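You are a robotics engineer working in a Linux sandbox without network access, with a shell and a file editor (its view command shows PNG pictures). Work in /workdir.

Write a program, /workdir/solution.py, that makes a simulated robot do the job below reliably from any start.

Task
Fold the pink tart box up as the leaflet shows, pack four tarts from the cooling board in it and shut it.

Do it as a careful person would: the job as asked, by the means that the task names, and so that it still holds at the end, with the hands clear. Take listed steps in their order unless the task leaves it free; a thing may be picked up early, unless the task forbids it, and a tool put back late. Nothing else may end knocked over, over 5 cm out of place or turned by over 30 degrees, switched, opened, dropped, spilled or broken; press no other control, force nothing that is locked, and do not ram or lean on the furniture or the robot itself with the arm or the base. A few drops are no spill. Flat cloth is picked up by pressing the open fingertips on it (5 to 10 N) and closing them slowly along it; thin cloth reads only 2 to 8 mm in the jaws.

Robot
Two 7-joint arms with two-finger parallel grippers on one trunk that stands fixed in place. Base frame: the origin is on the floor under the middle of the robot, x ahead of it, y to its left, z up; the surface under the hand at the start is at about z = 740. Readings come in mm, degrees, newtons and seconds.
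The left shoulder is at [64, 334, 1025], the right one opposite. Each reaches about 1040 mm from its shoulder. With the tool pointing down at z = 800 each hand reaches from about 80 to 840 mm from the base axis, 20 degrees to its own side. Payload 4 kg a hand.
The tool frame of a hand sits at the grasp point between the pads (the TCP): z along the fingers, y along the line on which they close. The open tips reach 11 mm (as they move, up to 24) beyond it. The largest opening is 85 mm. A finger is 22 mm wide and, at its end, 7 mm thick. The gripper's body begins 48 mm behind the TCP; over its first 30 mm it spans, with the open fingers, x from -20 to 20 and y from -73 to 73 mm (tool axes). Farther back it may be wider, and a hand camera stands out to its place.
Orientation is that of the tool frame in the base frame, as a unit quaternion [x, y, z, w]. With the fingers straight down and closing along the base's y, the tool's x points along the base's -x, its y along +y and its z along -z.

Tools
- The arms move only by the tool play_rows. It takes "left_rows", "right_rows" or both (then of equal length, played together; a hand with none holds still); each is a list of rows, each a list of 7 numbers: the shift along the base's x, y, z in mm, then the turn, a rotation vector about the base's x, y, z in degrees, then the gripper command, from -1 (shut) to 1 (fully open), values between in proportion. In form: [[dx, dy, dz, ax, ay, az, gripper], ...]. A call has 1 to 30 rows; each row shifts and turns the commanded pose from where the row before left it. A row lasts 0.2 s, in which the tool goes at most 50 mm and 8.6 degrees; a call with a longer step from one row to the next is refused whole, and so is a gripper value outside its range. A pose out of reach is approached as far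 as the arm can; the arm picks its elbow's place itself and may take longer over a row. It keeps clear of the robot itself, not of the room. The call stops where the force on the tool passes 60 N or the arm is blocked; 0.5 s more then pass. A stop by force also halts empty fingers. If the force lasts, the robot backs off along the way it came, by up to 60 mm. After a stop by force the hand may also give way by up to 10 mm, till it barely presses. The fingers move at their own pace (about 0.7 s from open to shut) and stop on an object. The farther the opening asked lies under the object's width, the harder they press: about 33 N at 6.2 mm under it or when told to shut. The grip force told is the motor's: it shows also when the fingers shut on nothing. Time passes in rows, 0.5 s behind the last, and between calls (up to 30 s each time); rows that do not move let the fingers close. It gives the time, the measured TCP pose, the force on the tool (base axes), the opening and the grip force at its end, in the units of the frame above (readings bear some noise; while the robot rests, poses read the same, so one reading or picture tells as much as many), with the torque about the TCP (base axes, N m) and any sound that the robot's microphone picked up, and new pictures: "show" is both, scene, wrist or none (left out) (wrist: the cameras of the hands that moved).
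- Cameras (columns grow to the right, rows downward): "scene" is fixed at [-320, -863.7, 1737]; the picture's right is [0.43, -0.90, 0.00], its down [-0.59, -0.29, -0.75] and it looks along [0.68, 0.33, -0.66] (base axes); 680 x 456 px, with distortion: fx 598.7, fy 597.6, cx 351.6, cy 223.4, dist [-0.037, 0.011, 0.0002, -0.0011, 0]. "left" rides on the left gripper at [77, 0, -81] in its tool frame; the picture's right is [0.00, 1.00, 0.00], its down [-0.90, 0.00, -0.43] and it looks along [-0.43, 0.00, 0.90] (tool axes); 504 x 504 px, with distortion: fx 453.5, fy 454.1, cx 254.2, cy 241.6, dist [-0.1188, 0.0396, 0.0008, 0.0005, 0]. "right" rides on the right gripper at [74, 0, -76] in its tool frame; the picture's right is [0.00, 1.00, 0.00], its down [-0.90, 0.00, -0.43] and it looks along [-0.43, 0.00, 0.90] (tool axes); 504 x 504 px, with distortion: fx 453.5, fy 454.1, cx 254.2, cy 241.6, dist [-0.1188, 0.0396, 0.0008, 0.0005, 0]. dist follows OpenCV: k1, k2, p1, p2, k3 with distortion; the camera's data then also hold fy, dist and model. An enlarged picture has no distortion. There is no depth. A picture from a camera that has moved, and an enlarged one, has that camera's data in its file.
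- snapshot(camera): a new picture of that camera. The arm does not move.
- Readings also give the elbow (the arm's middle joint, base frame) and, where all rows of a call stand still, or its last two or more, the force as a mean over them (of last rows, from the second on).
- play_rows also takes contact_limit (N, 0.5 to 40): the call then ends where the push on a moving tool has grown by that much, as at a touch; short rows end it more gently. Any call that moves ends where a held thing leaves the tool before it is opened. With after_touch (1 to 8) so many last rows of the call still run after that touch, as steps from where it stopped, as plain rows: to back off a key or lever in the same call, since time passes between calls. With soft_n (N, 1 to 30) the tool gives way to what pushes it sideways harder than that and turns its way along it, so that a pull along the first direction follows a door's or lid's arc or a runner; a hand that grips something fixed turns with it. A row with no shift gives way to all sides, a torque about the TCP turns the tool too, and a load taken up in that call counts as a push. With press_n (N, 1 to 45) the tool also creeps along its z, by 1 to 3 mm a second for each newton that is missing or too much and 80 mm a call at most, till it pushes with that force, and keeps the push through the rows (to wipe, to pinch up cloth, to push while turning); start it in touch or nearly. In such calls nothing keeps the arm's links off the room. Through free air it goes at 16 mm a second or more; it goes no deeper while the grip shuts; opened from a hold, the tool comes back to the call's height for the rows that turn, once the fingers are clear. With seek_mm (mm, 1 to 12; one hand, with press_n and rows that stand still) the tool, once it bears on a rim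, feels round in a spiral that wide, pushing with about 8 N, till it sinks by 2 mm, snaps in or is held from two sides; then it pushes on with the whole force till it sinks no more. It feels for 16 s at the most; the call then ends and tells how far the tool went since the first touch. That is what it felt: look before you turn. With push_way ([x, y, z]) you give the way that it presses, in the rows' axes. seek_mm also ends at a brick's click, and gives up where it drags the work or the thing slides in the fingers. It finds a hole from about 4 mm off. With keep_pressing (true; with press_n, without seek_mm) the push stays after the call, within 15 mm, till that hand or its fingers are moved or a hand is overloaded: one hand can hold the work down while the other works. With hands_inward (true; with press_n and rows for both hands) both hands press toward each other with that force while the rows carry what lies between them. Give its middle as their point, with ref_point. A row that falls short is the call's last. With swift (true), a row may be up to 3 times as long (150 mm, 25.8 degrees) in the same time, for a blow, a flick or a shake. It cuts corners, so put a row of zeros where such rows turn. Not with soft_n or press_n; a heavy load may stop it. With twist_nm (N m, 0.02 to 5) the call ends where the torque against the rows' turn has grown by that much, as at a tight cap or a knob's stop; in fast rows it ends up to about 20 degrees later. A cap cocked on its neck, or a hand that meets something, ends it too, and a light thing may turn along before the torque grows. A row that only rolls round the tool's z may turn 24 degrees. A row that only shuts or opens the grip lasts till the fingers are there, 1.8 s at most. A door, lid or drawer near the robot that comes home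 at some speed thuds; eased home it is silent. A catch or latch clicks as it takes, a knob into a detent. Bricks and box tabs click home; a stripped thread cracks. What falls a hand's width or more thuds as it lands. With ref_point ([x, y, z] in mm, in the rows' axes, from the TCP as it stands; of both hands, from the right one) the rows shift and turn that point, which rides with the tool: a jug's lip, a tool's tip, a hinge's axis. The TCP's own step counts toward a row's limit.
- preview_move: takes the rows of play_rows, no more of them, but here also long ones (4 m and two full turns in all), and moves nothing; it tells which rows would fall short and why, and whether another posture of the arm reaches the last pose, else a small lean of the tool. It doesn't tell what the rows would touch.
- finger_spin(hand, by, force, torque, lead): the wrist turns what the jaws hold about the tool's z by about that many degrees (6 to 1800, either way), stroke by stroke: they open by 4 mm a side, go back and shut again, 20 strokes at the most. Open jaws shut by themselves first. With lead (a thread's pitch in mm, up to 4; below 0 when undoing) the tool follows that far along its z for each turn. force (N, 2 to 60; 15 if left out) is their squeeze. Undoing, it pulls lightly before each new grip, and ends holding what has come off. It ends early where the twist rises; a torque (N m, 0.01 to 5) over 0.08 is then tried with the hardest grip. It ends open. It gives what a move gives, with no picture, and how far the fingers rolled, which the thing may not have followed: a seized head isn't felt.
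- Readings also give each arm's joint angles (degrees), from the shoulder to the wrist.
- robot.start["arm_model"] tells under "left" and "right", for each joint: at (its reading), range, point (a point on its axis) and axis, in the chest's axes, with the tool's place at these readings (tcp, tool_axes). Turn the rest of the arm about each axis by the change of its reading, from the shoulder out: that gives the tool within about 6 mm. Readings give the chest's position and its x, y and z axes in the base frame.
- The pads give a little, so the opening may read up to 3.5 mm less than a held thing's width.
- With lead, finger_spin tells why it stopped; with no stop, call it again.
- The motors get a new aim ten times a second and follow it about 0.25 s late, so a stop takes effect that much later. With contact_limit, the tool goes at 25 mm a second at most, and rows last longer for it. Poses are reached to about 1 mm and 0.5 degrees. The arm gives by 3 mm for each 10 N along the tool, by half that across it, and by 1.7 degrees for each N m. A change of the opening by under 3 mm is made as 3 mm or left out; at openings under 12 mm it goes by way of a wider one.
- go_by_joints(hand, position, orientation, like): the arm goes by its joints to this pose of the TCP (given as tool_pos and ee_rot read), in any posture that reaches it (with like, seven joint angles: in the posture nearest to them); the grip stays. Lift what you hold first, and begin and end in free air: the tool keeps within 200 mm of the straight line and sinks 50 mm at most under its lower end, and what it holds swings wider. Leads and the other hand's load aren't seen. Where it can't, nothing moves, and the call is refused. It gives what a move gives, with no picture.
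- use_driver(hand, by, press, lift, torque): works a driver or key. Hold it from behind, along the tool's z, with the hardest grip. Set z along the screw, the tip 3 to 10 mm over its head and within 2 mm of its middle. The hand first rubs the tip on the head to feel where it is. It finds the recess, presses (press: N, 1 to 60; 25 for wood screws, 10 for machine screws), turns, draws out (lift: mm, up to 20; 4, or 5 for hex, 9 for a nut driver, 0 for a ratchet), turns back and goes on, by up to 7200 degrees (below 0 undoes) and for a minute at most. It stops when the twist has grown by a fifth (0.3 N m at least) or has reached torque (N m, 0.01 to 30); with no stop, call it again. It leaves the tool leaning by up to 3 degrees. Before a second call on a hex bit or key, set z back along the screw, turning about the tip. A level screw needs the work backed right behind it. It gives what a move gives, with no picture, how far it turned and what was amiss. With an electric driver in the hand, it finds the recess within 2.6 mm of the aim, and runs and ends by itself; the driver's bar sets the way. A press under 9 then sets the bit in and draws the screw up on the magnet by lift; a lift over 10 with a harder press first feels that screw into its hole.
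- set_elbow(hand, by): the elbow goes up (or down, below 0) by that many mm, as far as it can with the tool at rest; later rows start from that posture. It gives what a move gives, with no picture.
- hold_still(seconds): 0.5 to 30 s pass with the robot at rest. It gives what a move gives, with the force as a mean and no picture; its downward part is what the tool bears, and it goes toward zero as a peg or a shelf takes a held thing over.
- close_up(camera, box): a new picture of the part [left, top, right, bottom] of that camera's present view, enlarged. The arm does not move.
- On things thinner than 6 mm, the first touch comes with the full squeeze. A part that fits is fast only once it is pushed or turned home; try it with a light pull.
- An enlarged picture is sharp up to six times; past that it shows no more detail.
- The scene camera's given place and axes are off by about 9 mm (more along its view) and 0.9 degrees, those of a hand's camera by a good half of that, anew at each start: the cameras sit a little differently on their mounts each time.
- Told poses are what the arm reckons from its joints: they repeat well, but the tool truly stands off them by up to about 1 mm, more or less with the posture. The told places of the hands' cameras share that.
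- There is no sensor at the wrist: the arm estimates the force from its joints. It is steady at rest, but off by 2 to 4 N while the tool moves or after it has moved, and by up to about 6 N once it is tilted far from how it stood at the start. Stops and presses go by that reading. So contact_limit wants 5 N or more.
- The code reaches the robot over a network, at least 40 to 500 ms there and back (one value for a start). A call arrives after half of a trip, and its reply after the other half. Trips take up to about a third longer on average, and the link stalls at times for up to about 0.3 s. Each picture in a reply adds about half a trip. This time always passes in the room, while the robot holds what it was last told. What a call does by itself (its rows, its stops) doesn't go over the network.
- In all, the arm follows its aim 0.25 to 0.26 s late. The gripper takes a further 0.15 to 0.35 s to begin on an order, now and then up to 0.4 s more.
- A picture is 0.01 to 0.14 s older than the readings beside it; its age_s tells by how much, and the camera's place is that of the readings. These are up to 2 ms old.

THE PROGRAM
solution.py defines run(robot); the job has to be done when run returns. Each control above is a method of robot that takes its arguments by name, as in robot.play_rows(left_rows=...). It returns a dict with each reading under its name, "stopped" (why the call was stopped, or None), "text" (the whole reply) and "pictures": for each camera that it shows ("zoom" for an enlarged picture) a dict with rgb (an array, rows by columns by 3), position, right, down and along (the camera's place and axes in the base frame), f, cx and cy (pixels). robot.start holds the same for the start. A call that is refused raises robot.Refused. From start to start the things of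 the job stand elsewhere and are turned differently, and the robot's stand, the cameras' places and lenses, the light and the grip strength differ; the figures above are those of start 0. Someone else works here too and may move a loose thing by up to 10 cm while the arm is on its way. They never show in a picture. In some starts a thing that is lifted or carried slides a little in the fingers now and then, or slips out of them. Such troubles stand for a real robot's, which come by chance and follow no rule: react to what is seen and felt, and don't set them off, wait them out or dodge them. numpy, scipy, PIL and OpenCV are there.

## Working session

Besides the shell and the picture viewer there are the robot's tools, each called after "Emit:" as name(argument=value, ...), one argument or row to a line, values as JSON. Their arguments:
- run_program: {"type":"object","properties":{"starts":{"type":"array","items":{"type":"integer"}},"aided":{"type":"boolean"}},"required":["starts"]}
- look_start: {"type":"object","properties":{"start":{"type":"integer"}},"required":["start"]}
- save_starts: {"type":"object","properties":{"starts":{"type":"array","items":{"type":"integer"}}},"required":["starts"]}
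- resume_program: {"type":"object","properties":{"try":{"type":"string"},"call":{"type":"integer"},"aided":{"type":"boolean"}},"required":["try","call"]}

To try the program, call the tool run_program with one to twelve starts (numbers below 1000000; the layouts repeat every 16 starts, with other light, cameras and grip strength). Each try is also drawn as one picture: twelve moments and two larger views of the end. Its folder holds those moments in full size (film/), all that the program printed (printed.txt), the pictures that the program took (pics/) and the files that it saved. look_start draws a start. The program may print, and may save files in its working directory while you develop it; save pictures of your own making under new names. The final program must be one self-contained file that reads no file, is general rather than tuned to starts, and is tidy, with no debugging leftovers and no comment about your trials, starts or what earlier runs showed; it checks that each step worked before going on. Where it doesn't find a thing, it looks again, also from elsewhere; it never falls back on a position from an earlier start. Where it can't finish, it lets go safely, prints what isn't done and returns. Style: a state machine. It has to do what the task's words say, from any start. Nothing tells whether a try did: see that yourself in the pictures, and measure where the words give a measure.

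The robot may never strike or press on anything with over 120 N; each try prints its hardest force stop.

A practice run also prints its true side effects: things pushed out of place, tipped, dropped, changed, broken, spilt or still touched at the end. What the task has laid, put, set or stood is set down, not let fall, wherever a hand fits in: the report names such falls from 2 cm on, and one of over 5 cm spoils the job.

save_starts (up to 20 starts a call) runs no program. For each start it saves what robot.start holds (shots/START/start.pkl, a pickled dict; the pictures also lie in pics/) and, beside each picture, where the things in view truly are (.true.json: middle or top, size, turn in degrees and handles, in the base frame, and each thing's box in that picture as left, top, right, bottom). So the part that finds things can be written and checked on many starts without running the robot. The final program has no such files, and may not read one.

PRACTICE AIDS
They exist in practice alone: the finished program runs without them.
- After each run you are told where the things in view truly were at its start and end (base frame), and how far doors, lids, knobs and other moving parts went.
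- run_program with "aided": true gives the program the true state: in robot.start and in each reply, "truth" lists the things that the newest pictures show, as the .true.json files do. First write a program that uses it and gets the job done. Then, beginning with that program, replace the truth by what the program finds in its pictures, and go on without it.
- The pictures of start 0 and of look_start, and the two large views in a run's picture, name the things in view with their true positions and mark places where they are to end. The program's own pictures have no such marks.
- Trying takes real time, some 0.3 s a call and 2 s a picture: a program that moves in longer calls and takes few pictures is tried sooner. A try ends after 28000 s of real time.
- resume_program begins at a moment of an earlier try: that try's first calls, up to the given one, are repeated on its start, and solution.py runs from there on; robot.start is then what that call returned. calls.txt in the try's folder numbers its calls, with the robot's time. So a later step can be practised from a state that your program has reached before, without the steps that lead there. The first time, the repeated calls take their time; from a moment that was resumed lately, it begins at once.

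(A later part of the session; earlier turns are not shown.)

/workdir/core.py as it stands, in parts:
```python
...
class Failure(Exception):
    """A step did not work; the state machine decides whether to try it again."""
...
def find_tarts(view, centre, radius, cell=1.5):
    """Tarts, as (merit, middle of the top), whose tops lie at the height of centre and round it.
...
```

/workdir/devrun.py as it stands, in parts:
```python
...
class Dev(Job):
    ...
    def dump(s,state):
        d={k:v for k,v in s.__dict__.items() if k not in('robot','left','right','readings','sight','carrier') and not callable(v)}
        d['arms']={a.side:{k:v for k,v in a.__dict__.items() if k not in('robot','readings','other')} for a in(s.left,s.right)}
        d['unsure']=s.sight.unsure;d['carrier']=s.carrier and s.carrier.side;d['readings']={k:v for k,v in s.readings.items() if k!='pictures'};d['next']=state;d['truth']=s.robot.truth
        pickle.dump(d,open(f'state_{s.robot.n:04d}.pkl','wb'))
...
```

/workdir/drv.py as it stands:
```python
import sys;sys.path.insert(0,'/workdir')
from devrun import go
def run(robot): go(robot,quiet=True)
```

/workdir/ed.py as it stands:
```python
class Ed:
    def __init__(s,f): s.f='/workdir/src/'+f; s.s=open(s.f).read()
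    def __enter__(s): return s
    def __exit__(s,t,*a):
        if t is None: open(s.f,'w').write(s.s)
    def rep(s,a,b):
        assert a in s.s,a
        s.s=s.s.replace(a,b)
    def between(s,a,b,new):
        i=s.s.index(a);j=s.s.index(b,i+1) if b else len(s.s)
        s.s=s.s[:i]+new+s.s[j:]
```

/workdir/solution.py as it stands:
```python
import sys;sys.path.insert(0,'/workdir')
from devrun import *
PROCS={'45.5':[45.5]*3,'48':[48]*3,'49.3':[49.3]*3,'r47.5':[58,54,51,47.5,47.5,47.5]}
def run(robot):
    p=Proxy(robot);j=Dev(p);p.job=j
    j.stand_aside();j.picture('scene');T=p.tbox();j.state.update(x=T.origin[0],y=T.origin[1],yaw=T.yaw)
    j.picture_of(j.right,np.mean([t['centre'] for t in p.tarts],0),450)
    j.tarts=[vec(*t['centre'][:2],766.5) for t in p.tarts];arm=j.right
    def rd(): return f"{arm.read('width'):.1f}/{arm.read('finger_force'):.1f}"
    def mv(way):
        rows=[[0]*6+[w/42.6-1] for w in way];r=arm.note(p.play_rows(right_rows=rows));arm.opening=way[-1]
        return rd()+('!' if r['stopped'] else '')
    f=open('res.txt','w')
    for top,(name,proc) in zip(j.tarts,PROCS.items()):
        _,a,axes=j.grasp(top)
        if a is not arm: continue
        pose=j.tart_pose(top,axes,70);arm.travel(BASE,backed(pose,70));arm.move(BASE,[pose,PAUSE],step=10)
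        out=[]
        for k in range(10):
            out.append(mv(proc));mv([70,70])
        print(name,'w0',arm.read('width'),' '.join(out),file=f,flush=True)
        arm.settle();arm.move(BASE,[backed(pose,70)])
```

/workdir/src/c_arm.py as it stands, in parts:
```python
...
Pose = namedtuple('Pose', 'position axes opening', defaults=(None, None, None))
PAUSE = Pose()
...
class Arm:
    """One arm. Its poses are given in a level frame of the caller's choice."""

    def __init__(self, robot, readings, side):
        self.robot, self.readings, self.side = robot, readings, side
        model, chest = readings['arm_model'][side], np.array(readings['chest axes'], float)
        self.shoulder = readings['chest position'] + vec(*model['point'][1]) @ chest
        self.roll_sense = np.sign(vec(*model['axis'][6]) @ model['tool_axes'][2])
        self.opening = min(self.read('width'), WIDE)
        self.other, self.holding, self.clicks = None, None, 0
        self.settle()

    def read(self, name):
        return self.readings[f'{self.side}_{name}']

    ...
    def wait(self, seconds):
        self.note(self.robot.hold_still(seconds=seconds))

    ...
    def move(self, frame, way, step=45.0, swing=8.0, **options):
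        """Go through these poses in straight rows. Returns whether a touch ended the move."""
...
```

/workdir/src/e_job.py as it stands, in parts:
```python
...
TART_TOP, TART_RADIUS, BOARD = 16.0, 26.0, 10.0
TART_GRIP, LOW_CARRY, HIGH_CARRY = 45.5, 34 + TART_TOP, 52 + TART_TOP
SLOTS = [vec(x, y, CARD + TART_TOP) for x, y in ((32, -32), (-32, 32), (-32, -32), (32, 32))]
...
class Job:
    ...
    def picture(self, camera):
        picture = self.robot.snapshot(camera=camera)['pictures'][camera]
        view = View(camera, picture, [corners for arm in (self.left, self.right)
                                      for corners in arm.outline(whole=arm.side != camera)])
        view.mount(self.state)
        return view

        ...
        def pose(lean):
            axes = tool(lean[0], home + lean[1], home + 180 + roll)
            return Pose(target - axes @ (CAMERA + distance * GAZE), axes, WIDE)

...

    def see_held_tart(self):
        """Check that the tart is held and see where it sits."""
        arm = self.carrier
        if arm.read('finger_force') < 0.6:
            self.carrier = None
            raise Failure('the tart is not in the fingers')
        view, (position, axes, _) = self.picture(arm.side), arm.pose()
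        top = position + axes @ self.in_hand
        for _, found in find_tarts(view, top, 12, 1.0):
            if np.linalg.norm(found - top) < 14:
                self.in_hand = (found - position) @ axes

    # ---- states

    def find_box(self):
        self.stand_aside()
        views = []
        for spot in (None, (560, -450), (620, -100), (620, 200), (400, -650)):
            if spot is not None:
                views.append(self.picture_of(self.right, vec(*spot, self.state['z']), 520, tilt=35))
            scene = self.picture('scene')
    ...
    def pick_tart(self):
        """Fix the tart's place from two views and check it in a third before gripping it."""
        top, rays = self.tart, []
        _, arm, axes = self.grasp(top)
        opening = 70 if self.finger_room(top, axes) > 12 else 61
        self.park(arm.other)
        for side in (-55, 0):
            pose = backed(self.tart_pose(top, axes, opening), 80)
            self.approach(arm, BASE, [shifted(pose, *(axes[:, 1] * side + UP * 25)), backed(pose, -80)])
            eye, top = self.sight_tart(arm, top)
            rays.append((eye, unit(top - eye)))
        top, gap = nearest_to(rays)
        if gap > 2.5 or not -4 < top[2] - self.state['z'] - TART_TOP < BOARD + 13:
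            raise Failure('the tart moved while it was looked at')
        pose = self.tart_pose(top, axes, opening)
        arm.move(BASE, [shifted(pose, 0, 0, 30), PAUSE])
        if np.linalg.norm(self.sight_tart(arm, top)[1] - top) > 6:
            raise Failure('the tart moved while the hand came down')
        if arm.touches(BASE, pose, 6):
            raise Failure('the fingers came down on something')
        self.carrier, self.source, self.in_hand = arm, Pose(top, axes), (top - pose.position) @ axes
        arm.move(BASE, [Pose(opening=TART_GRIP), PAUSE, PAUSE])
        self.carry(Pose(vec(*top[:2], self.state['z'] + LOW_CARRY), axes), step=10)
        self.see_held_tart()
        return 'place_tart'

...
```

```bash
cd /workdir && python - <<'E'
from ed import Ed
with Ed('c_arm.py') as e:
    e.rep("""        self.other, self.holding, self.clicks = None, None, 0
""","""        self.other, self.holding, self.clicks = None, None, 0
        self.check_load = None
""")
    e.rep("""            done = int(re.search(r'row (\\d+)', stop).group(1))
""","""            done = int(re.search(r'row (\\d+)', stop).group(1))
            self.opening = goals[done - 1].opening
            self.check_load(self)
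""")
with Ed('e_job.py') as e:
    e.rep("TART_GRIP, LOW_CARRY, HIGH_CARRY = 45.5, 34 + TART_TOP, 52 + TART_TOP","TART_GRIP, TIGHTER_GRIP = (58, 54, 51, 47.5), 44.4\nLOW_CARRY, HIGH_CARRY = 34 + TART_TOP, 52 + TART_TOP")
    e.between("    def see_held_tart(self):","    # ---- states",'''    def grip_tart(self, arm):
        """Close in short steps, which keep the jaws from overshooting into the pastry."""
        arm.move(BASE, [Pose(opening=opening) for opening in TART_GRIP] + [PAUSE, PAUSE])
        arm.wait(0.7)
        if arm.read('finger_force') < 0.6:
            arm.move(BASE, [Pose(opening=TIGHTER_GRIP), PAUSE, PAUSE])

    def check_load(self, arm):
        """If this hand carries a tart, check that it is still held and see where it sits."""
        if arm is not self.carrier:
            return
        view, (position, axes, _) = self.picture(arm.side), arm.pose()
        top = position + axes @ self.in_hand
        merit, found = max([(0, top)] + [seen for seen in find_tarts(view, top, 12, 1.0)
                                         if np.linalg.norm(seen[1] - top) < 14], key=lambda seen: seen[0])
        if merit < 0.68 and arm.read('finger_force') < 0.35:
            self.carrier = None
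            arm.move(BASE, [Pose(opening=58), PAUSE])
            raise Failure('the tart is not in the fingers')
        self.in_hand = (found - position) @ axes

''')
    e.rep("""        self.carrier, self.source, self.in_hand = arm, Pose(top, axes), (top - pose.position) @ axes
        arm.move(BASE, [Pose(opening=TART_GRIP), PAUSE, PAUSE])
""","""        self.grip_tart(arm)
        self.carrier, self.source, self.in_hand = arm, Pose(top, axes), (top - pose.position) @ axes
""")
s=open('src/e_job.py').read().replace("self.see_held_tart()","self.check_load(arm)");open('src/e_job.py','w').write(s)
E
sed -n 28,278p src/e_job.py
```

```text
def nearest_to(rays):
    """The point nearest to these (eye, direction) rays, and by how much it misses them."""
    across = [np.eye(3) - np.outer(way, way) for _, way in rays]
    point = np.linalg.solve(sum(across), sum(part @ eye for part, (eye, _) in zip(across, rays)))
    return point, max(np.linalg.norm(part @ (point - eye)) for part, (eye, _) in zip(across, rays))


def lid_front(lid):
    """With the back wall upright, as (y, z): the front end of the lid's outer face, the lid's
    direction and its inward normal."""
    along, inward = vec(*cos_sin(90 + lid)), vec(*cos_sin(180 + lid))
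    return vec(81.5, 44.7) + along * PANELS['lid'].length - inward * CARD / 2, along, inward


def straddling(lid, ahead):
    """Fingertip places astride the lid's front fold: one on the lid, one against the flap."""
    front, along, inward = lid_front(lid)
    return front + along * (ahead - 37.5), front + along * ahead + inward * 19


def pressing(lid, rise):
    """Fingertip places with one tip on the lid and the other lifted clear in front."""
    on_lid = straddling(lid, -9)[0]
    return on_lid, on_lid + vec(*cos_sin(180 - rise)) * 42


def mount_spreads(camera):
    return {(camera, k): spread for k, spread in enumerate((5, 5, 10, 0.7, 0.7, 0.7))}


class Job:
    """The states of the job. Each one returns the name of the next or raises Failure."""

    def __init__(self, robot):
        self.robot, self.readings = robot, dict(robot.start)
        self.left, self.right = (Arm(robot, self.readings, side) for side in ('left', 'right'))
        self.left.other, self.right.other = self.right, self.left
        self.sight = Sight(740.0)
        self.state = self.sight.state
        self.table = None
        self.after_placing, self.rubs = 'calibrate', Counter()
        self.board = self.tart = self.slot = self.carrier = self.source = self.in_hand = None
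        self.tarts = []

    @property
    def box(self):
        return self.sight.box

    # ---- looking

    def picture(self, camera):
        picture = self.robot.snapshot(camera=camera)['pictures'][camera]
        view = View(camera, picture, [corners for arm in (self.left, self.right)
                                      for corners in arm.outline(whole=arm.side != camera)])
        view.mount(self.state)
        return view

    def picture_of(self, arm, target, distance, roll=0, tilt=25):
        """A picture of a base frame point from a distance, the tool rolled and tilted about so."""
        home = arm.homeward(BASE, target)

        def pose(lean):
            axes = tool(lean[0], home + lean[1], home + 180 + roll)
            return Pose(target - axes @ (CAMERA + distance * GAZE), axes, WIDE)

        leans = itertools.product(range(0, 61, 5), roll * np.linspace(0, 1, 5))
        arm.travel(BASE, pose(min(leans, key=lambda lean: (
            abs(lean[0] - tilt) + 0.2 * abs(lean[1] - roll) + 3 * arm.strain(BASE, [pose(lean)], 670)))))
        return self.picture(arm.side)

    def upright(self, points):
        """Axes for the right hand, as upright as its reach to these box frame points allows."""
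        home = self.right.homeward(self.box, vec(*points[0]))
        return self.right.stance(self.box, points, (0, 0, 26), (home, home, home), 180)

    def station(self, arm, y):
        """The pose from which a hand looks at the box round y, clear of the other hand."""
        if arm is self.right:
            point = vec(-65, y, 200)
            axes = self.upright([point])
        else:
            point = vec(115, y, 185)
            axes = arm.stance(self.box, [point], (45, 35, 55), (0, -35, 25))
        return backed(Pose(point, axes, WIDE), TIP)

    def look(self, arm, y):
        """Look at the box from the hand's station, and from elsewhere if it is not seen there."""
        arm.rise(self.box, 130)
        for shift in (0, 70, -70):
            self.approach(arm, self.box, [self.station(arm, y + shift)])
            view = self.picture(arm.side)
            if self.sight.track(view):
                break
        else:
            raise Astray('the box was not recognised')
        for holder in (self.left, self.right):
            if holder.holding:
                position, axes, _ = holder.pose(self.box)
                if np.linalg.norm((position + lowest_point(axes))[:2] - holder.holding) > 14:
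                    raise Failure('the box has slid under the holding fingers')
        return view

    @contextmanager
    def working_on(self, arm, y, *ranges):
        """Measure the hinges after the work. If it fails, later pictures search for them."""
        self.sight.unsure = ranges
        yield
        self.look(arm, y)
        self.sight.unsure = ()

    def calibrate_on(self, views, spread):
        """Fit the box's place and the cameras' mounts to several views."""
        before, free = dict(self.state), {'x': spread, 'y': spread, 'yaw': spread / 3}
        for view in views:
            free.update(mount_spreads(view.camera))
        if min(self.sight.fit(views, free, (24, 16, 10, 6, 3, 2, 2))) < 0.5:
            self.state.clear()
            self.state.update(before)
            raise Failure('the views of the box disagree')

    def park(self, arm):
        if arm is self.left:
            point = vec(190, -70, 150)
            axes = arm.stance(self.box, [point], (40, 20, 55), (0, -20, 40))
        else:
            point = vec(-20, 235, 270)
            axes = self.upright([point])
        if np.linalg.norm(arm.pose(self.box).position - point) > 20:
            arm.rise(self.box, 130)
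            arm.travel(self.box, Pose(point, axes))
        if abs(arm.read('joint angles')[2]) > 100:
            arm.straighten()

    def approach(self, arm, frame, way):
        """Travel to the first of these poses, in a posture from which the others are in reach."""
        for remedy in (lambda: self.park(arm), lambda: arm.straighten(turn_over=True), arm.straighten):
            if arm.reaches(frame, way):
                break
            remedy()
        arm.travel(frame, way[0])

    def stand_aside(self):
        """Take the left hand away from the table."""
        arm, point = self.left, vec(300, 300, self.state['z'] + 310)
        if np.linalg.norm(arm.pose().position - point) > 20:
            aside = Pose(point, tool(20, arm.homeward(BASE, point)))
            if self.table is None:
                arm.travel(BASE, aside)
            else:
                self.approach(arm, BASE, [aside])

    def edge_at(self, y):
        """The box frame x of the table's edge at this y."""
        inside, further = self.table.frame.from_base(self.box.to_base([(0, y, 0), (1, y, 0)]))[:, 0]
        return -inside / (further - inside)

    def placed_within(self, tolerance):
        return all(abs(self.edge_at(y) - OVERHANG_EDGE) < tolerance for y in (-130, 130))

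    # ---- touching

    def probe(self, frame, pose):
        """Lower the shut right fingers onto the surface that they would just touch in this pose.
        Returns its height in the base frame."""
        arm = self.right
        arm.move(frame, [shifted(pose, 0, 0, 9)])
        for depth in (3, 7, 11):
            arm.move(frame, [shifted(pose, 0, 0, -depth), PAUSE], step=6)
            found = arm.pose(frame)
            if found.position[2] > pose.position[2] - depth + 1.2:
                return frame.origin[2] + found.position[2] + (TIP_CORNERS @ found.axes.T)[:, 2].min()
        raise Failure('the fingers found no surface')

    def touch_table(self, frame, pose):
        """Returns the height in this frame at which the right fingers meet the bare table."""
        height = self.probe(frame, pose)
        if height > self.state['z'] + 2:
            raise Failure('the fingers came down on something')
        return height - frame.origin[2]

    def hold(self, arm, x, y, tilt, toward):
        """Press the card onto the table with shut fingers, and keep pressing."""
        if arm.holding == (x, y):
            return
        self.park(arm.other)
        self.look(arm, y)
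        if not self.placed_within(18):
            raise Astray('the box has left its place at the edge')
        points = [(x, y, 0), (x, y, 90)]
        if arm is self.right:
            axes = arm.stance(self.box, points, (tilt, 0, tilt), (toward, toward, toward), 180)
        else:
            axes = arm.stance(self.box, points, (tilt, tilt - 4, tilt + 4), (toward, toward - 10, toward + 10))
        spot = Pose(vec(x, y, CARD) - lowest_point(axes), axes, 0)
        self.approach(arm, self.box, [shifted(spot, 0, 0, 90), spot])
        self.press_down(arm, spot)
        arm.holding = x, y

    def press_down(self, arm, spot):
        """Press on a spot and ease the sideways drag. An arm that is far stretched and gives too
        much presses less."""
        box = self.box
        if arm.touches(box, shifted(spot, 0, 0, 2.5), 10):
            raise Failure('the holding fingers met something on their way down')
        before = arm.force(box)
        for force in HOLDING_FORCES:
            press = dict(press_n=force, push_way=[0, 0, -1], keep_pressing=True)
            try:
                arm.move(box, [PAUSE] * 6, **press)
                drag = (arm.force(box) - before) * (0.35, 0.35, 0)
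                arm.move(BASE, [Pose(arm.position + box.axes @ drag), PAUSE, PAUSE], **press)
                break
            except Failure as failure:
                if 'blocked' not in str(failure) or force == HOLDING_FORCES[-1]:
                    raise
        arm.settle()
        if abs(arm.pose(box).position[2] - spot.position[2]) > 5:
            raise Failure('the holding fingers are not on the card')

    def overfold(self, arm, crease, axes, start, peak):
        """Carry a panel on to its peak angle, making up for the arm's give, and let it set."""
        box, radius = self.box, crease.length - 7
        way = [crease.touch(axes, angle, radius) for angle in np.arange(peak, start, -8.0)[::-1]]
        give = crease.directions(peak)[1] * (0.62, 0.62, 0.33)
        force = 4.0
        arm.move(box, way + [shifted(way[-1], *(give * force))], step=10)
        for _ in range(4):
            force = np.clip(force + 1.5 * (peak - crease.angle_at(arm.pose(box))), 0, 22)
            arm.move(box, [shifted(way[-1], *(give * force)), PAUSE, PAUSE])
        arm.wait(3)
        back = [crease.touch(axes, peak - less, radius) for less in (15, 35, 55, 70)]
        arm.move(box, back + [shifted(back[-1], *(crease.out * 25 + UP * 50))])

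    def fold(self, name, arm, y, stroke, *also):
        """Repeat a stroke until the panel is seen to rest where it should. A stroke returns whether
        it reached the peak angle; after one that did, the next goes further."""
        least, rest, peak, utmost = next(fold for kind, fold in FOLDS.items() if name.endswith(kind))
        scans = [{hinge: np.arange(-55 if 'ear' in hinge else 0, 125, 3)} for hinge in (name, *also)]
        peaked = False
        for attempt in range(6):
            angle = self.state[name]
            if angle >= least:
                return
            if attempt == 5:
                raise Failure(f'the {name} does not stay folded')
            if peaked and angle > least - 25:
                peak = min(peak + (rest - angle) / SPRING_BACK, utmost)
            with self.working_on(arm, y, *scans):
                peaked = stroke(arm, name, angle, peak)
                self.state[name] = rest
```

```bash
cd /workdir && python - <<'E'
from ed import Ed
with Ed('c_arm.py') as e:
    e.rep("""        self.check_load = None
""","")
    e.rep('''    """One arm. Its poses are given in a level frame of the caller's choice."""

    def __init__(self, robot, readings, side):
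        self.robot, self.readings, self.side = robot, readings, side
''','''    """One arm. Its poses are given in a level frame of the caller's choice. check_load is called
    when the robot reports that a held thing has left the fingers."""

    def __init__(self, robot, readings, side, check_load):
        self.robot, self.readings, self.side, self.check_load = robot, readings, side, check_load
''')
with Ed('e_job.py') as e:
    e.rep("(Arm(robot, self.readings, side) for side in ('left', 'right'))","(Arm(robot, self.readings, side, self.check_load) for side in ('left', 'right'))")
s=open('devrun.py').read().replace("('robot','readings','other')","('robot','readings','other','check_load')");open('devrun.py','w').write(s)
E
grep -n "Arm(" *.py | grep -v "^core\|^solution" | head; sed -n 279,437p src/e_job.py; sed -n '/# ---- states/,/def check_box/p' src/e_job.py
```

```text
t4.py:5:    a=Arm(None,{**st,**r},h)
t4.py:10:        a=Arm(None,st,h);print(s,h,st[h+'_joint angles'][6],a.roll_sense,round(a.roll_of(a.pose())))
t_g.py:9:    f,d=seen[k];s=Sight(740);s.state.update(d['state']);arm=Arm(None,d['readings'],'right');T=d['table'];arm.other=Arm(None,d['readings'],'left');arm.other.other=arm

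    def lift_from_below(self, arm, name, angle, peak):
        """Fold a panel that overhangs the table. At the wing the hand keeps off the robot's stand."""
        box, panel = self.box, PANELS[name]
        y, headings = {'right side': (-10, (0, -35, 25)), 'right wing': (172, (-40, -45, 25))}[name]
        x = panel.hinge[0]
        crease = Crease((x, y, CARD / 2), panel.out, UP, panel.length)
        axes = arm.stance(box, [(x - 30, y, 20), (x + 75, y, -10), (x + 75, y, 80)], (50, 46, 56), headings)
        start = angle - (10 if angle < 20 else 20)
        under = crease.touch(axes, start, panel.length - 8)._replace(opening=0)
        beside = shifted(backed(under, 20), 16, 0, 0)
        self.approach(arm, box, [shifted(beside, 10, 0, 77), beside, under,
                                 crease.touch(axes, peak, panel.length - 7)])
        arm.move(box, [beside])
        if arm.touches(box, under, 10):
            raise Failure(f'the finger could not get under the {name}')
        self.overfold(arm, crease, axes, start, peak)
        return True

    def lift_by_edge(self, arm, name, angle, peak):
        """Rub a flat panel's edge up off the table, in line with the holding hand, then fold the
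        panel on beside that hand."""
        box, panel = self.box, PANELS[name]
        along = np.abs(np.cross(panel.out, UP))
        first, second = {'left side': (-50, 45), 'left wing': (195, 232), 'flap': (-10, -20)}[name]
        foot, out, length = panel.hinge * np.abs(panel.out), panel.out, panel.length
        floor = 0.0

        def stance(place):
            points = [foot + along * place + out * (length + 10) + UP * z for z in (0, 110)]
            return arm.stance(box, points, (0, -10, 26), [bearing(along)] * 3, bearing(out))

        def at_edge(place, reach, z):
            corners = TIP_CORNERS @ axes.T
            position = foot + along * (place - corners.mean(0) @ along)
            return Pose(position + out * (reach - (corners @ out).min())
                        + UP * (z + floor - corners[:, 2].min()), axes, 0)

        def on_arc(place, degrees, squeeze, sink=0):
            c, s = cos_sin(degrees)
            return at_edge(place, length * c - squeeze, length * s - 1 - degrees / 15 - sink)

        if angle < 14:
            axes = stance(first)
            arm.travel(box, at_edge(first, length + 8, 175))
            floor = self.touch_table(box, at_edge(first, length + 8, 0))
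            most = min(14 + self.rubs[name], 16)
            self.rubs[name] += 1
            arm.move(box, [at_edge(first, length + 8, -2), on_arc(first, 0, 1, 1),
                           on_arc(first, 0, most, 1), PAUSE], step=5)
            way = [on_arc(first, a, np.interp(a, (18, 40), (most, 7))) for a in (3, 7, 12, 18, 24, 32, 40, 48)]
            arm.move(box, way + [PAUSE], step=8)
            slipped = (arm.pose(box).position - way[-1].position) @ out < 2
            arm.move(box, [at_edge(first, length + 8, 0.7 * length)])
            if slipped:
                arm.rise(box, 190)
                return False
        axes = stance(second)
        if angle >= 14:
            arm.travel(box, at_edge(second, length + 8, 175))
        arm.move(box, [at_edge(second, length + 8, 0.7 * length), at_edge(second, length + 8, 6)])
        arm.move(box, [on_arc(second, a, 3, 6.5) for a in range(24, 73, 8)], step=10)
        crease = Crease(foot + along * second + UP * CARD / 2, out, UP, length)
        self.overfold(arm, crease, axes, 88, peak)
        arm.rise(box, 190)
        return True

    def swing_ear(self, arm, name, angle, peak):
        """Swing an ear of a standing side inward. Past the right angle the push would unfold the
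        side, so there the fingers drag the ear downward."""
        box, panel = self.box, PANELS[name]
        sign = np.sign(panel.hinge[0])
        x = sign * (76.4 + 30 / np.tan(np.radians(self.state[panel.parent])))
        axes = arm.stance(box, [(sign * 115, 1.45 * panel.hinge[1], 20)], (0, -10, 20), [90] * 3,
                          180 - 75 * panel.out[1])

        def at(degrees, z):
            crease = Crease((x, panel.hinge[1], z), panel.out, (-sign, 0, 0), panel.length, top=44)
            return crease.touch(axes, degrees, panel.length - 12)._replace(opening=0)

        way = [at(a, np.interp(a, (95, peak), (21, 13))) for a in np.linspace(angle - 25, peak, 20)]
        self.approach(arm, box, [backed(way[0], 145), *way[::6]])
        arm.move(box, [backed(way[0], 35)])
        if arm.touches(box, way[0], 8):
            raise Failure(f'the finger came down on the {name}')
        arm.move(box, way[1:], step=20)
        arm.wait(5)
        arm.move(box, [at(a, 11) for a in np.linspace(peak, 60, 6)[1:]] + [shifted(at(60, 11), 0, 0, 155)])
        return True

    def raise_wall(self, name, seconds):
        """The left hand lifts the front or back wall upright by its overhanging end."""
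        arm, box, panel = self.left, self.box, PANELS[name]
        front, y = name == 'front wall', panel.hinge[1]
        radii, ends, length = ((82, 36), (63, 52), 94) if front else ((28, 22), (68, 62), 44)
        leans = ((50, 46, 56), (0, -75, 5)) if front else ((58, 54, 62), (-20, -30, -15))
        outermost = max(ends[0], self.edge_at(y + panel.out[1] * radii[0]) + 17)
        axes = arm.stance(box, [(ends[1], y, 35), (outermost + 45, y + panel.out[1] * radii[0], 0),
                                (outermost + 45, y + panel.out[1] * radii[0], 80)], *leans)

        def at(angle):
            x = np.interp(angle, (25, 60), (outermost, ends[1]))
            crease = Crease((x, y, CARD / 2), panel.out, UP, length, right=77)
            return crease.touch(axes, angle, np.interp(angle, (40, 78), radii))._replace(opening=0)

        self.approach(arm, box, [shifted(at(0), 50, 0, 90), shifted(at(-8), 40, 0, 0), at(-8), at(90)])
        arm.move(box, [shifted(at(-8), 40, 0, 0)])
        if arm.touches(box, at(-8), 10):
            raise Failure(f'the finger could not get under the {name}')
        arm.move(box, [at(angle) for angle in np.linspace(0, 94.5, 14)], step=9)
        arm.wait(seconds)
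        arm.move(box, [at(70), at(45), at(20), shifted(at(20), 50, 0, 0), shifted(at(20), 50, 0, 90)])
        self.state.update({name: 50.0} if front else {name: 35.0, 'lid': -11.0})

    def lean_jaws(self, places, x, lean, most):
        """The least lean from the one given with which the left jaws reach all these places."""
        return min(range(lean, most + 1, 2), key=lambda tried: tried + 3 * self.left.strain(
            self.box, [jaws(*place, x, tried) for place in places]))

    def roll_inner_wall(self, lean):
        """The open left jaws raise the front wall and roll the inner wall over the ears."""
        arm, box = self.left, self.box
        way = [jaws(*place, 20, lean) for place in ROLL_WAY]
        self.approach(arm, box, [shifted(way[0], 0, -35, 65), *way])
        arm.move(box, [shifted(way[0], 0, -25, 10), way[0]])
        arm.move(box, way[1:4], step=8, swing=5)
        for pose in way[4:]:
            arm.move(box, [pose, PAUSE, PAUSE], step=6, swing=5)

    def pinch_inner_wall(self, lean):
        """Pinch the inner wall flat against the ears. Its tabs rub on the base, so the jaws rock
        to ease them along and then take a new, lower bite."""
        arm, box = self.left, self.box

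        def pinching(z, gap, rock=0, opening=0):
            return jaws(vec(-84, z) + vec(*cos_sin(rock)) * gap, (-84, z), 20, lean)._replace(opening=opening)

        arm.move(box, [pinching(16, 18)] + [PAUSE] * 3)
        for z in (16, 9, 9, 9):
            for gap, rock in ((17, 6), (13, 10), (10, 0)):
                arm.move(box, [pinching(z, gap, rock)] + [PAUSE] * 3, step=3, swing=2)
            gap = max(arm.read('width'), 10)
            arm.move(box, [Pose(opening=gap + 5)] + [PAUSE] * 3)
            arm.move(box, [pinching(7, gap, 0, gap + 5), PAUSE], step=5)
            arm.move(box, [pinching(7, 10)] + [PAUSE] * 6)
            if arm.read('width') < FLAT_PINCH:
                break
        arm.move(box, [Pose(opening=13)] + [PAUSE] * 3)
        arm.move(box, [Pose(opening=35), PAUSE, PAUSE, shifted(pinching(7, 10, 0, 35), 20, 0, 70)])

    def seat_tabs(self):
        arm, box = self.left, self.box
        axes = arm.stance(box, [(0, -78, 47), (0, -78, 80)], (30, 24, 46), (0, -20, 20))
        seat = Pose(vec(0, -78, 47) - lowest_point(axes), axes, 0)
        arm.travel(box, shifted(seat, 0, 0, 30))
        arm.move(box, [seat])
        arm.move(box, [PAUSE] * 10, press_n=14, push_way=[0, 0, -1])

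    # ---- tarts
    # ---- states

    def find_box(self):
        self.stand_aside()
        views = []
        for spot in (None, (560, -450), (620, -100), (620, 200), (400, -650)):
            if spot is not None:
                views.append(self.picture_of(self.right, vec(*spot, self.state['z']), 520, tilt=35))
            scene = self.picture('scene')
            self.state.update(x=600.0, y=-200.0, yaw=0.0)
            if self.sight.locate([scene, *views], 560, range(0, 360, 4)) > 0.45:
                return 'survey' if self.table is None else 'place_box'
        raise Failure('the box was not found')

    def survey(self):
        """Feel the table's height through the blank, calibrate the right camera and map the table."""
        arm = self.right
        views = [self.picture_of(arm, self.box.to_base((30, 70, 0)), 470)]
        if self.sight.locate(views, 140, range(-40, 41, 2)) < 0.45:
            raise Failure('the box is not where it was seen')
        box, axes = self.box, self.upright([(20, 55, 0), (20, 55, 60)])
        spot = Pose(vec(20, 55, CARD) - lowest_point(axes), axes, 0)
        arm.travel(box, shifted(spot, 0, 0, 50))
        arm.touches(box, shifted(spot, 0, 0, -40), 7, step=3)
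        self.state['z'] = self.probe(box, arm.pose(box)._replace(opening=0)) - CARD
        arm.rise(box, 120)
        for x, y, distance, roll in ((0, 0, 310, 75), (40, -170, 450, 0), (40, 260, 450, 0),
                                     (0, 110, 310, -75)):
            views.append(self.picture_of(arm, self.box.to_base((x, y, 0)), distance, roll))
        self.calibrate_on(views, 15)
        self.table = Table(self.sight, views)
        return 'place_box'

    def place_box(self):
        arm = self.right
        self.stand_aside()
        for count in range(16):
            view = self.picture_of(arm, self.box.to_base((0, 55, 0)), 400)
            if not self.sight.track(view):
                raise Failure('the box was lost while it was pushed')
            pusher = Pusher(self.sight, self.table, arm)
            if self.placed_within(6 + count / 3) and abs(pusher.place[0].imag - pusher.goal) < 14 + 2 * count:
                return self.after_placing
            push = pusher.plan()
            frame = Frame((*self.table.frame.origin[:2], self.state['z']), self.table.frame.yaw)
            start = Pose(push.start - lowest_point(push.axes), push.axes, 0)
            arm.travel(frame, shifted(start, 0, 0, 70))
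            z = self.touch_table(frame, start) - 0.7 if push.start[0] < 0 else -7
            end = shifted(start, *(push.direction * push.length + UP * z))
            arm.move(frame, [shifted(start, 0, 0, z)])
            arm.move(frame, [end, PAUSE], step=8)
            arm.move(frame, [shifted(end, *(-10 * push.direction + UP * lift)) for lift in (1, 70)])
            self.state['x'], self.state['y'], _ = frame.to_base(push.result[0])
            self.state['yaw'] = frame.yaw + push.result[1]
        raise Failure('the box could not be pushed to the edge')

    def calibrate(self):
        views = [self.picture_of(self.right, self.box.to_base((0, y, 0)), 300, roll, 10)
                 for y, roll in ((110, -75), (-20, 75), (0, -30))]
        self.park(self.right)
        for y in (-50, 40):
            self.left.travel(self.box, self.station(self.left, y))
            views.append(self.picture('left'))
        self.park(self.left)
        self.calibrate_on(views, 3)
        return 'fold_right_side'

    def fold_right_side(self):
        self.hold(self.right, -25, 20, 8, 180)
        self.look(self.left, -20)
        self.fold('right side', self.left, -20, self.lift_from_below, 'right front ear', 'right back ear')
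        return 'fold_left_side'

    def fold_left_side(self):
        self.hold(self.left, 10, -58, 38, -36)
        self.look(self.right, 0)
        self.fold('left side', self.right, 0, self.lift_by_edge, 'left front ear', 'left back ear')
        return 'fold_back_ears'

    def fold_back_ears(self):
        self.hold(self.left, 10, -58, 38, -36)
        for ear in ('left back ear', 'right back ear'):
            self.fold(ear, self.right, 20, self.swing_ear)
        return 'fold_front_ears'

    def fold_front_ears(self):
        if self.left.strain(self.box, [Pose(vec(-120, -115, 45), tool())]) == 0:
            arm = self.left
            self.hold(self.right, 0, 58, 28, 90)
        else:
            arm = self.right
            self.hold(self.left, 0, 58, 39, 18)
        self.look(arm, -20)
        for ear in ('left front ear', 'right front ear'):
            self.fold(ear, arm, -20, self.swing_ear)
        return 'roll_front'

    def roll_front(self):
        arm = self.left
        self.hold(self.right, 0, 45, 14, 125)
        self.look(arm, -60)
        if self.state['front wall'] < 44:
            with self.working_on(arm, -60, {'front wall': range(0, 90, 2)}):
                self.raise_wall('front wall', 4)
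        if self.state['front wall'] < 44:
            raise Failure('the front wall did not rise')
        curls = {'front wall': range(18, 91, 6), 'wall top': (0, 26, 54, 80), 'inner wall': range(-28, 101, 32)}
        with self.working_on(arm, -40, curls):
            lean = self.lean_jaws(ROLL_WAY, 20, 30, 42)
            self.roll_inner_wall(lean)
            self.pinch_inner_wall(lean)
            self.seat_tabs()
            self.state.update(LATCHED)
        if self.state['front wall'] < 83 or arm.clicks < 2:
            self.sight.unsure = [curls]
            raise Failure('the tabs did not click into their slots')
        self.state.update(LATCHED)
        return 'fold_back_wall'

    def fold_back_wall(self):
        self.hold(self.right, -20, -25, 8, 180)
        self.look(self.left, 110)
        with self.working_on(self.left, 110, {'back wall': range(70)}):
            self.raise_wall('back wall', 1)
        if self.state['back wall'] < 12:
            raise Failure('the back wall did not rise')
        return 'fold_lid'

    def fold_lid(self):
        self.hold(self.right, -20, -25, 8, 180)
        arm, box, radius = self.left, self.box, 88
        axes = arm.stance(box, [(5, 170, 0), (5, 110, 110), (65, 104, 140)], (40, 34, 52), (-5, -30, 10))
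        way = [Pose(vec(5, 81.5, CARD) + vec(0, *cos_sin(angle)) * radius - lowest_point(axes), axes, 0)
               for angle in np.linspace(75, 0, 11)]
        self.approach(arm, box, [shifted(way[0], 60, 0, 50), *way[::5]])
        arm.move(box, way[:1])
        arm.move(box, way[1:-1], step=12)
        self.press_down(arm, way[-1])
        self.state['back wall'] = self.state['lid'] = 0.0
        self.right.rise(box, 200)
        self.look(self.right, 200)
        self.fold('left wing', self.right, 200, self.lift_by_edge)
        self.fold('flap', self.right, 275, self.lift_by_edge)
        self.state.update({'back wall': 7.0, 'lid': -9.0})
        return 'fold_right_wing'

    def fold_right_wing(self):
        self.hold(self.right, -20, 215, 8, 180)
        self.look(self.left, 190)
        self.fold('right wing', self.left, 190, self.lift_from_below)
        return 'raise_lid'

    def raise_lid(self):
        self.hold(self.right, -20, -25, 8, 180)
        self.look(self.left, 110)
        with self.working_on(self.left, 80, {'back wall': range(70)}):
            self.raise_wall('back wall', 5)
        if self.state['back wall'] < 25:
            raise Failure('the lid did not stay up')
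        return 'check_box'

    def check_box(self):
```

```bash
cd /workdir && python -c "import dv, devrun" && cp drv.py solution.py
```

```text
(no output)
```

Emit:
run_program(
  starts=[48,49,50,51,52,53,55,58,61,63],
  aided=true,
)

```text
start 48: the program ran to its end; ended at 929 s after 512 calls; force stops 0; side effects: none; picture: runs/080_start48/film.png
truly, at the start (base frame, mm): pink tart box middle [563.0, -427.0, 741.0], turned 131.0 degrees; tart middle [901.0, -257.0, 759.0], turned 77.0 degrees; pink tart box inside top [562.0, -428.0, 743.0], turned 131.0 degrees; tart middle [795.0, -129.0, 759.0], turned 151.0 degrees; tart middle [848.0, -193.0, 759.0], turned 114.0 degrees; tart middle [955.0, -320.0, 759.0], turned 40.0 degrees; pink tart box back wall middle [485.0, -494.0, 741.0], turned to -0.0 degrees (shut 90.0, open 0.0); pink tart box right back ear middle [421.0, -420.0, 741.0], turned to 0.0 degrees (shut 90.0, open 0.0); pink tart box left back ear middle [550.0, -568.0, 741.0], turned to 0.0 degrees (shut 90.0, open 0.0); pink tart box right side middle [499.0, -353.0, 741.0], turned to 0.0 degrees (shut 90.0, open 0.0); pink tart box left side middle [627.0, -501.0, 741.0], turned to 0.0 degrees (shut 90.0, open 0.0); pink tart box lid middle [411.0, -559.0, 741.0], turned to 0.0 degrees (shut 90.0, open 0.0); pink tart box right lid wing middle [351.0, -494.0, 741.0], turned to 0.0 degrees (shut 90.0, open 0.0); pink tart box left lid wing middle [467.0, -627.0, 741.0], turned to 0.0 degrees (shut 90.0, open 0.0); pink tart box front wall middle [641.0, -359.0, 741.0], turned to -0.0 degrees (shut 90.0, open 0.0); pink tart box wall top middle [660.0, -343.0, 741.0], turned to 0.0 degrees (shut 90.0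, open 0.0)
truly, at the end (base frame, mm): pink tart box middle [537.0, -373.0, 741.0], turned 137.0 degrees; pink tart box inside top [536.0, -374.0, 743.0], turned 137.0 degrees; pink tart box right side middle [482.0, -320.0, 763.0], turned to 90.3 degrees (shut 90.0, open 0.0); pink tart box right lid wing middle [483.0, -327.0, 768.0], turned to 94.0 degrees (shut 90.0, open 0.0); pink tart box wall top middle [591.0, -315.0, 785.0], turned to 83.1 degrees (shut 90.0, open 0.0); pink tart box lid flap middle [585.0, -321.0, 766.0], turned to 86.2 degrees (shut 90.0, open 0.0); pink tart box inner wall middle [589.0, -318.0, 764.0], turned to 95.9 degrees (shut 90.0, open 0.0); pink tart box front wall middle [593.0, -313.0, 763.0], turned to 89.4 degrees (shut 90.0, open 0.0); pink tart box lid middle [532.0, -378.0, 784.0], turned to 93.2 degrees (shut 90.0, open 0.0); pink tart box back wall middle [480.0, -433.0, 763.0], turned to 87.1 degrees (shut 90.0, open 0.0); pink tart box left back ear middle [521.0, -465.0, 763.0], turned to 89.4 degrees (shut 90.0, open 0.0); pink tart box left lid wing middle [586.0, -424.0, 768.0], turned to 95.0 degrees (shut 90.0, open 0.0); pink tart box left side middle [593.0, -425.0, 763.0], turned to 90.5 degrees (shut 90.0, open 0.0); crate end middle [322.0, -767.0, 810.0], turned -135.0 degrees; crate end middle [296.0, -793.0, 810.0], turned -135.0 degrees; cross divider middle [269.0, -820.0, 781.0], turned -135.0 degrees
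truly, parts that move: pink tart box back wall turns from 90 (shut) to 0 (open) degrees: -0 at the start, -0.1 to 90.6 on the way, 87.1 at the end; pink tart box right back ear turns from 90 (shut) to 0 (open) degrees: 0 at the start, -62.3 to 155.4 on the way, 89.4 at the end; pink tart box left back ear turns from 90 (shut) to 0 (open) degrees: 0 at the start, -66.7 to 158 on the way, 89.4 at the end; pink tart box right side turns from 90 (shut) to 0 (open) degrees: 0 at the start, 0 to 156.1 on the way, 90.3 at the end; pink tart box left side turns from 90 (shut) to 0 (open) degrees: 0 at the start, -0.1 to 157 on the way, 90.5 at the end; pink tart box lid turns from 90 (shut) to 0 (open) degrees: 0 at the start, -2.4 to 93.2 on the way, 93.2 at the end; pink tart box right lid wing turns from 90 (shut) to 0 (open) degrees: 0 at the start, -0.3 to 160.2 on the way, 94 at the end; pink tart box left lid wing turns from 90 (shut) to 0 (open) degrees: 0 at the start, 0 to 164.2 on the way, 95 at the end
end c512 t929 real 618s err[-0.2, 1.1, 0.9] 0.3 WT80/83 LBE93/89 | FW89 WT83 IW96 BW87 LID93 FL86 LS90 LBE89 LFE90 LW95 RS90 RBE89 RFE90 RW94

start 49: the program ran to its end; ended at 894 s after 533 calls; force stops 0; side effects: none; picture: runs/080_start49/film.png
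truly, at the start (base frame, mm): pink tart box middle [614.0, -383.0, 741.0], turned 117.0 degrees; tart middle [832.0, -213.0, 759.0], turned 148.0 degrees; pink tart box inside top [612.0, -384.0, 743.0], turned 117.0 degrees; tart middle [912.0, -236.0, 759.0], turned 111.0 degrees; tart middle [752.0, -190.0, 759.0], turned -175.0 degrees; tart middle [992.0, -259.0, 759.0], turned 74.0 degrees; pink tart box right lid wing middle [392.0, -398.0, 741.0], turned to 0.0 degrees (shut 90.0, open 0.0); pink tart box right back ear middle [478.0, -343.0, 741.0], turned to 0.0 degrees (shut 90.0, open 0.0); pink tart box lid middle [435.0, -476.0, 741.0], turned to 0.0 degrees (shut 90.0, open 0.0); pink tart box back wall middle [522.0, -430.0, 741.0], turned to -0.0 degrees (shut 90.0, open 0.0); pink tart box right side middle [569.0, -296.0, 741.0], turned to 0.0 degrees (shut 90.0, open 0.0); pink tart box lid flap middle [352.0, -519.0, 741.0], turned to 0.0 degrees (shut 90.0, open 0.0); pink tart box left lid wing middle [474.0, -555.0, 741.0], turned to 0.0 degrees (shut 90.0, open 0.0); pink tart box left back ear middle [568.0, -517.0, 741.0], turned to 0.0 degrees (shut 90.0, open 0.0); pink tart box right front ear middle [662.0, -247.0, 741.0], turned to -0.0 degrees (shut 90.0, open 0.0); pink tart box left side middle [659.0, -470.0, 741.0], turned to 0.0 degrees (shut 90.0, open 0.0)
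truly, at the end (base frame, mm): pink tart box middle [575.0, -339.0, 741.0], turned 134.0 degrees; pink tart box inside top [574.0, -340.0, 743.0], turned 134.0 degrees; pink tart box right side middle [522.0, -284.0, 763.0], turned to 90.3 degrees (shut 90.0, open 0.0); pink tart box right lid wing middle [523.0, -291.0, 767.0], turned to 92.9 degrees (shut 90.0, open 0.0); pink tart box wall top middle [632.0, -285.0, 785.0], turned to 81.8 degrees (shut 90.0, open 0.0); pink tart box lid flap middle [626.0, -291.0, 765.0], turned to 85.7 degrees (shut 90.0, open 0.0); pink tart box inner wall middle [629.0, -288.0, 764.0], turned to 97.2 degrees (shut 90.0, open 0.0); pink tart box front wall middle [634.0, -283.0, 763.0], turned to 89.4 degrees (shut 90.0, open 0.0); pink tart box lid middle [570.0, -344.0, 783.0], turned to 93.8 degrees (shut 90.0, open 0.0); pink tart box back wall middle [515.0, -396.0, 763.0], turned to 87.1 degrees (shut 90.0, open 0.0); pink tart box left back ear middle [554.0, -431.0, 763.0], turned to 89.4 degrees (shut 90.0, open 0.0); pink tart box left lid wing middle [620.0, -393.0, 767.0], turned to 96.4 degrees (shut 90.0, open 0.0); pink tart box left side middle [628.0, -394.0, 763.0], turned to 90.5 degrees (shut 90.0, open 0.0); crate end middle [322.0, -767.0, 810.0], turned -135.0 degrees; crate end middle [296.0, -793.0, 810.0], turned -135.0 degrees; cross divider middle [269.0, -820.0, 781.0], turned -135.0 degrees
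truly, parts that move: pink tart box right lid wing turns from 90 (shut) to 0 (open) degrees: 0 at the start, 0 to 158.3 on the way, 92.9 at the end; pink tart box right back ear turns from 90 (shut) to 0 (open) degrees: 0 at the start, -53.6 to 158.1 on the way, 89.4 at the end; pink tart box lid turns from 90 (shut) to 0 (open) degrees: 0 at the start, -2.4 to 93.8 on the way, 93.8 at the end; pink tart box back wall turns from 90 (shut) to 0 (open) degrees: -0 at the start, -0 to 90.6 on the way, 87.1 at the end; pink tart box right side turns from 90 (shut) to 0 (open) degrees: 0 at the start, 0 to 153.1 on the way, 90.3 at the end; pink tart box lid flap turns from 90 (shut) to 0 (open) degrees: 0 at the start, 0 to 106 on the way, 85.7 at the end; pink tart box left lid wing turns from 90 (shut) to 0 (open) degrees: 0 at the start, 0 to 163.9 on the way, 96.4 at the end; pink tart box left back ear turns from 90 (shut) to 0 (open) degrees: 0 at the start, -67.4 to 157.3 on the way, 89.4 at the end
c429 pick_tart: the tart is not in the fingers
end c533 t894 real 610s err[-0.4, -1.6, 0.7] 0.4 FW86/89 BW90/87 LID90/94 LW99/96 | FW89 WT82 IW97 BW87 LID94 FL86 LS90 LBE89 LFE90 LW96 RS90 RBE89 RFE90 RW93

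start 50: the program ran to its end; ended at 691 s after 364 calls; force stops 0; side effects: none; picture: runs/080_start50/film.png
truly, at the start (base frame, mm): pink tart box middle [645.0, 78.0, 741.0], turned -175.0 degrees; tart middle [762.0, 302.0, 759.0], turned 126.0 degrees; pink tart box inside top [646.0, 76.0, 743.0], turned -175.0 degrees; tart middle [679.0, 304.0, 759.0], turned 163.0 degrees; tart middle [596.0, 305.0, 759.0], turned -160.0 degrees; tart middle [845.0, 301.0, 759.0], turned 89.0 degrees; pink tart box right back ear middle [557.0, -33.0, 741.0], turned to 0.0 degrees (shut 90.0, open 0.0); pink tart box right lid wing middle [576.0, -134.0, 741.0], turned to 0.0 degrees (shut 90.0, open 0.0); pink tart box back wall middle [655.0, -25.0, 741.0], turned to -0.0 degrees (shut 90.0, open 0.0); pink tart box lid middle [663.0, -123.0, 741.0], turned to 0.0 degrees (shut 90.0, open 0.0); pink tart box right side middle [548.0, 69.0, 741.0], turned to 0.0 degrees (shut 90.0, open 0.0); spindle cap middle [450.0, 590.0, 748.0], turned 0.0 degrees; pink tart box lid flap middle [672.0, -216.0, 741.0], turned to 0.0 degrees (shut 90.0, open 0.0); pink tart box left lid wing middle [752.0, -118.0, 741.0], turned to 0.0 degrees (shut 90.0, open 0.0); pink tart box left back ear middle [752.0, -16.0, 741.0], turned to 0.0 degrees (shut 90.0, open 0.0); cooling board middle [720.0, 303.0, 745.0], turned 89.0 degrees
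truly, at the end (base frame, mm): pink tart box middle [538.0, 18.0, 741.0], turned 178.0 degrees; tart middle [762.0, 302.0, 759.0], turned 126.0 degrees; pink tart box inside top [538.0, 16.0, 743.0], turned 178.0 degrees; tart middle [679.0, 304.0, 759.0], turned 163.0 degrees; tart middle [596.0, 305.0, 759.0], turned -160.0 degrees; tart middle [845.0, 301.0, 759.0], turned 89.0 degrees; pink tart box right side middle [462.0, 20.0, 763.0], turned to 89.2 degrees (shut 90.0, open 0.0); pink tart box right front ear middle [491.0, 99.0, 763.0], turned to 86.5 degrees (shut 90.0, open 0.0); pink tart box inner wall middle [541.0, 106.0, 789.0], turned to 72.3 degrees (shut 90.0, open 0.0); pink tart box wall top middle [541.0, 126.0, 779.0], turned to 35.9 degrees (shut 90.0, open 0.0); pink tart box front wall middle [541.0, 113.0, 759.0], turned to 51.8 degrees (shut 90.0, open 0.0); pink tart box right back ear middle [484.0, -59.0, 763.0], turned to 90.7 degrees (shut 90.0, open 0.0); pink tart box lid middle [533.0, -183.0, 742.0], turned to -0.0 degrees (shut 90.0, open 0.0); pink tart box lid flap middle [530.0, -277.0, 742.0], turned to 0.0 degrees (shut 90.0, open 0.0); pink tart box left lid wing middle [621.0, -189.0, 742.0], turned to 0.0 degrees (shut 90.0, open 0.0); crate end middle [720.0, -314.0, 810.0], turned -90.0 degrees
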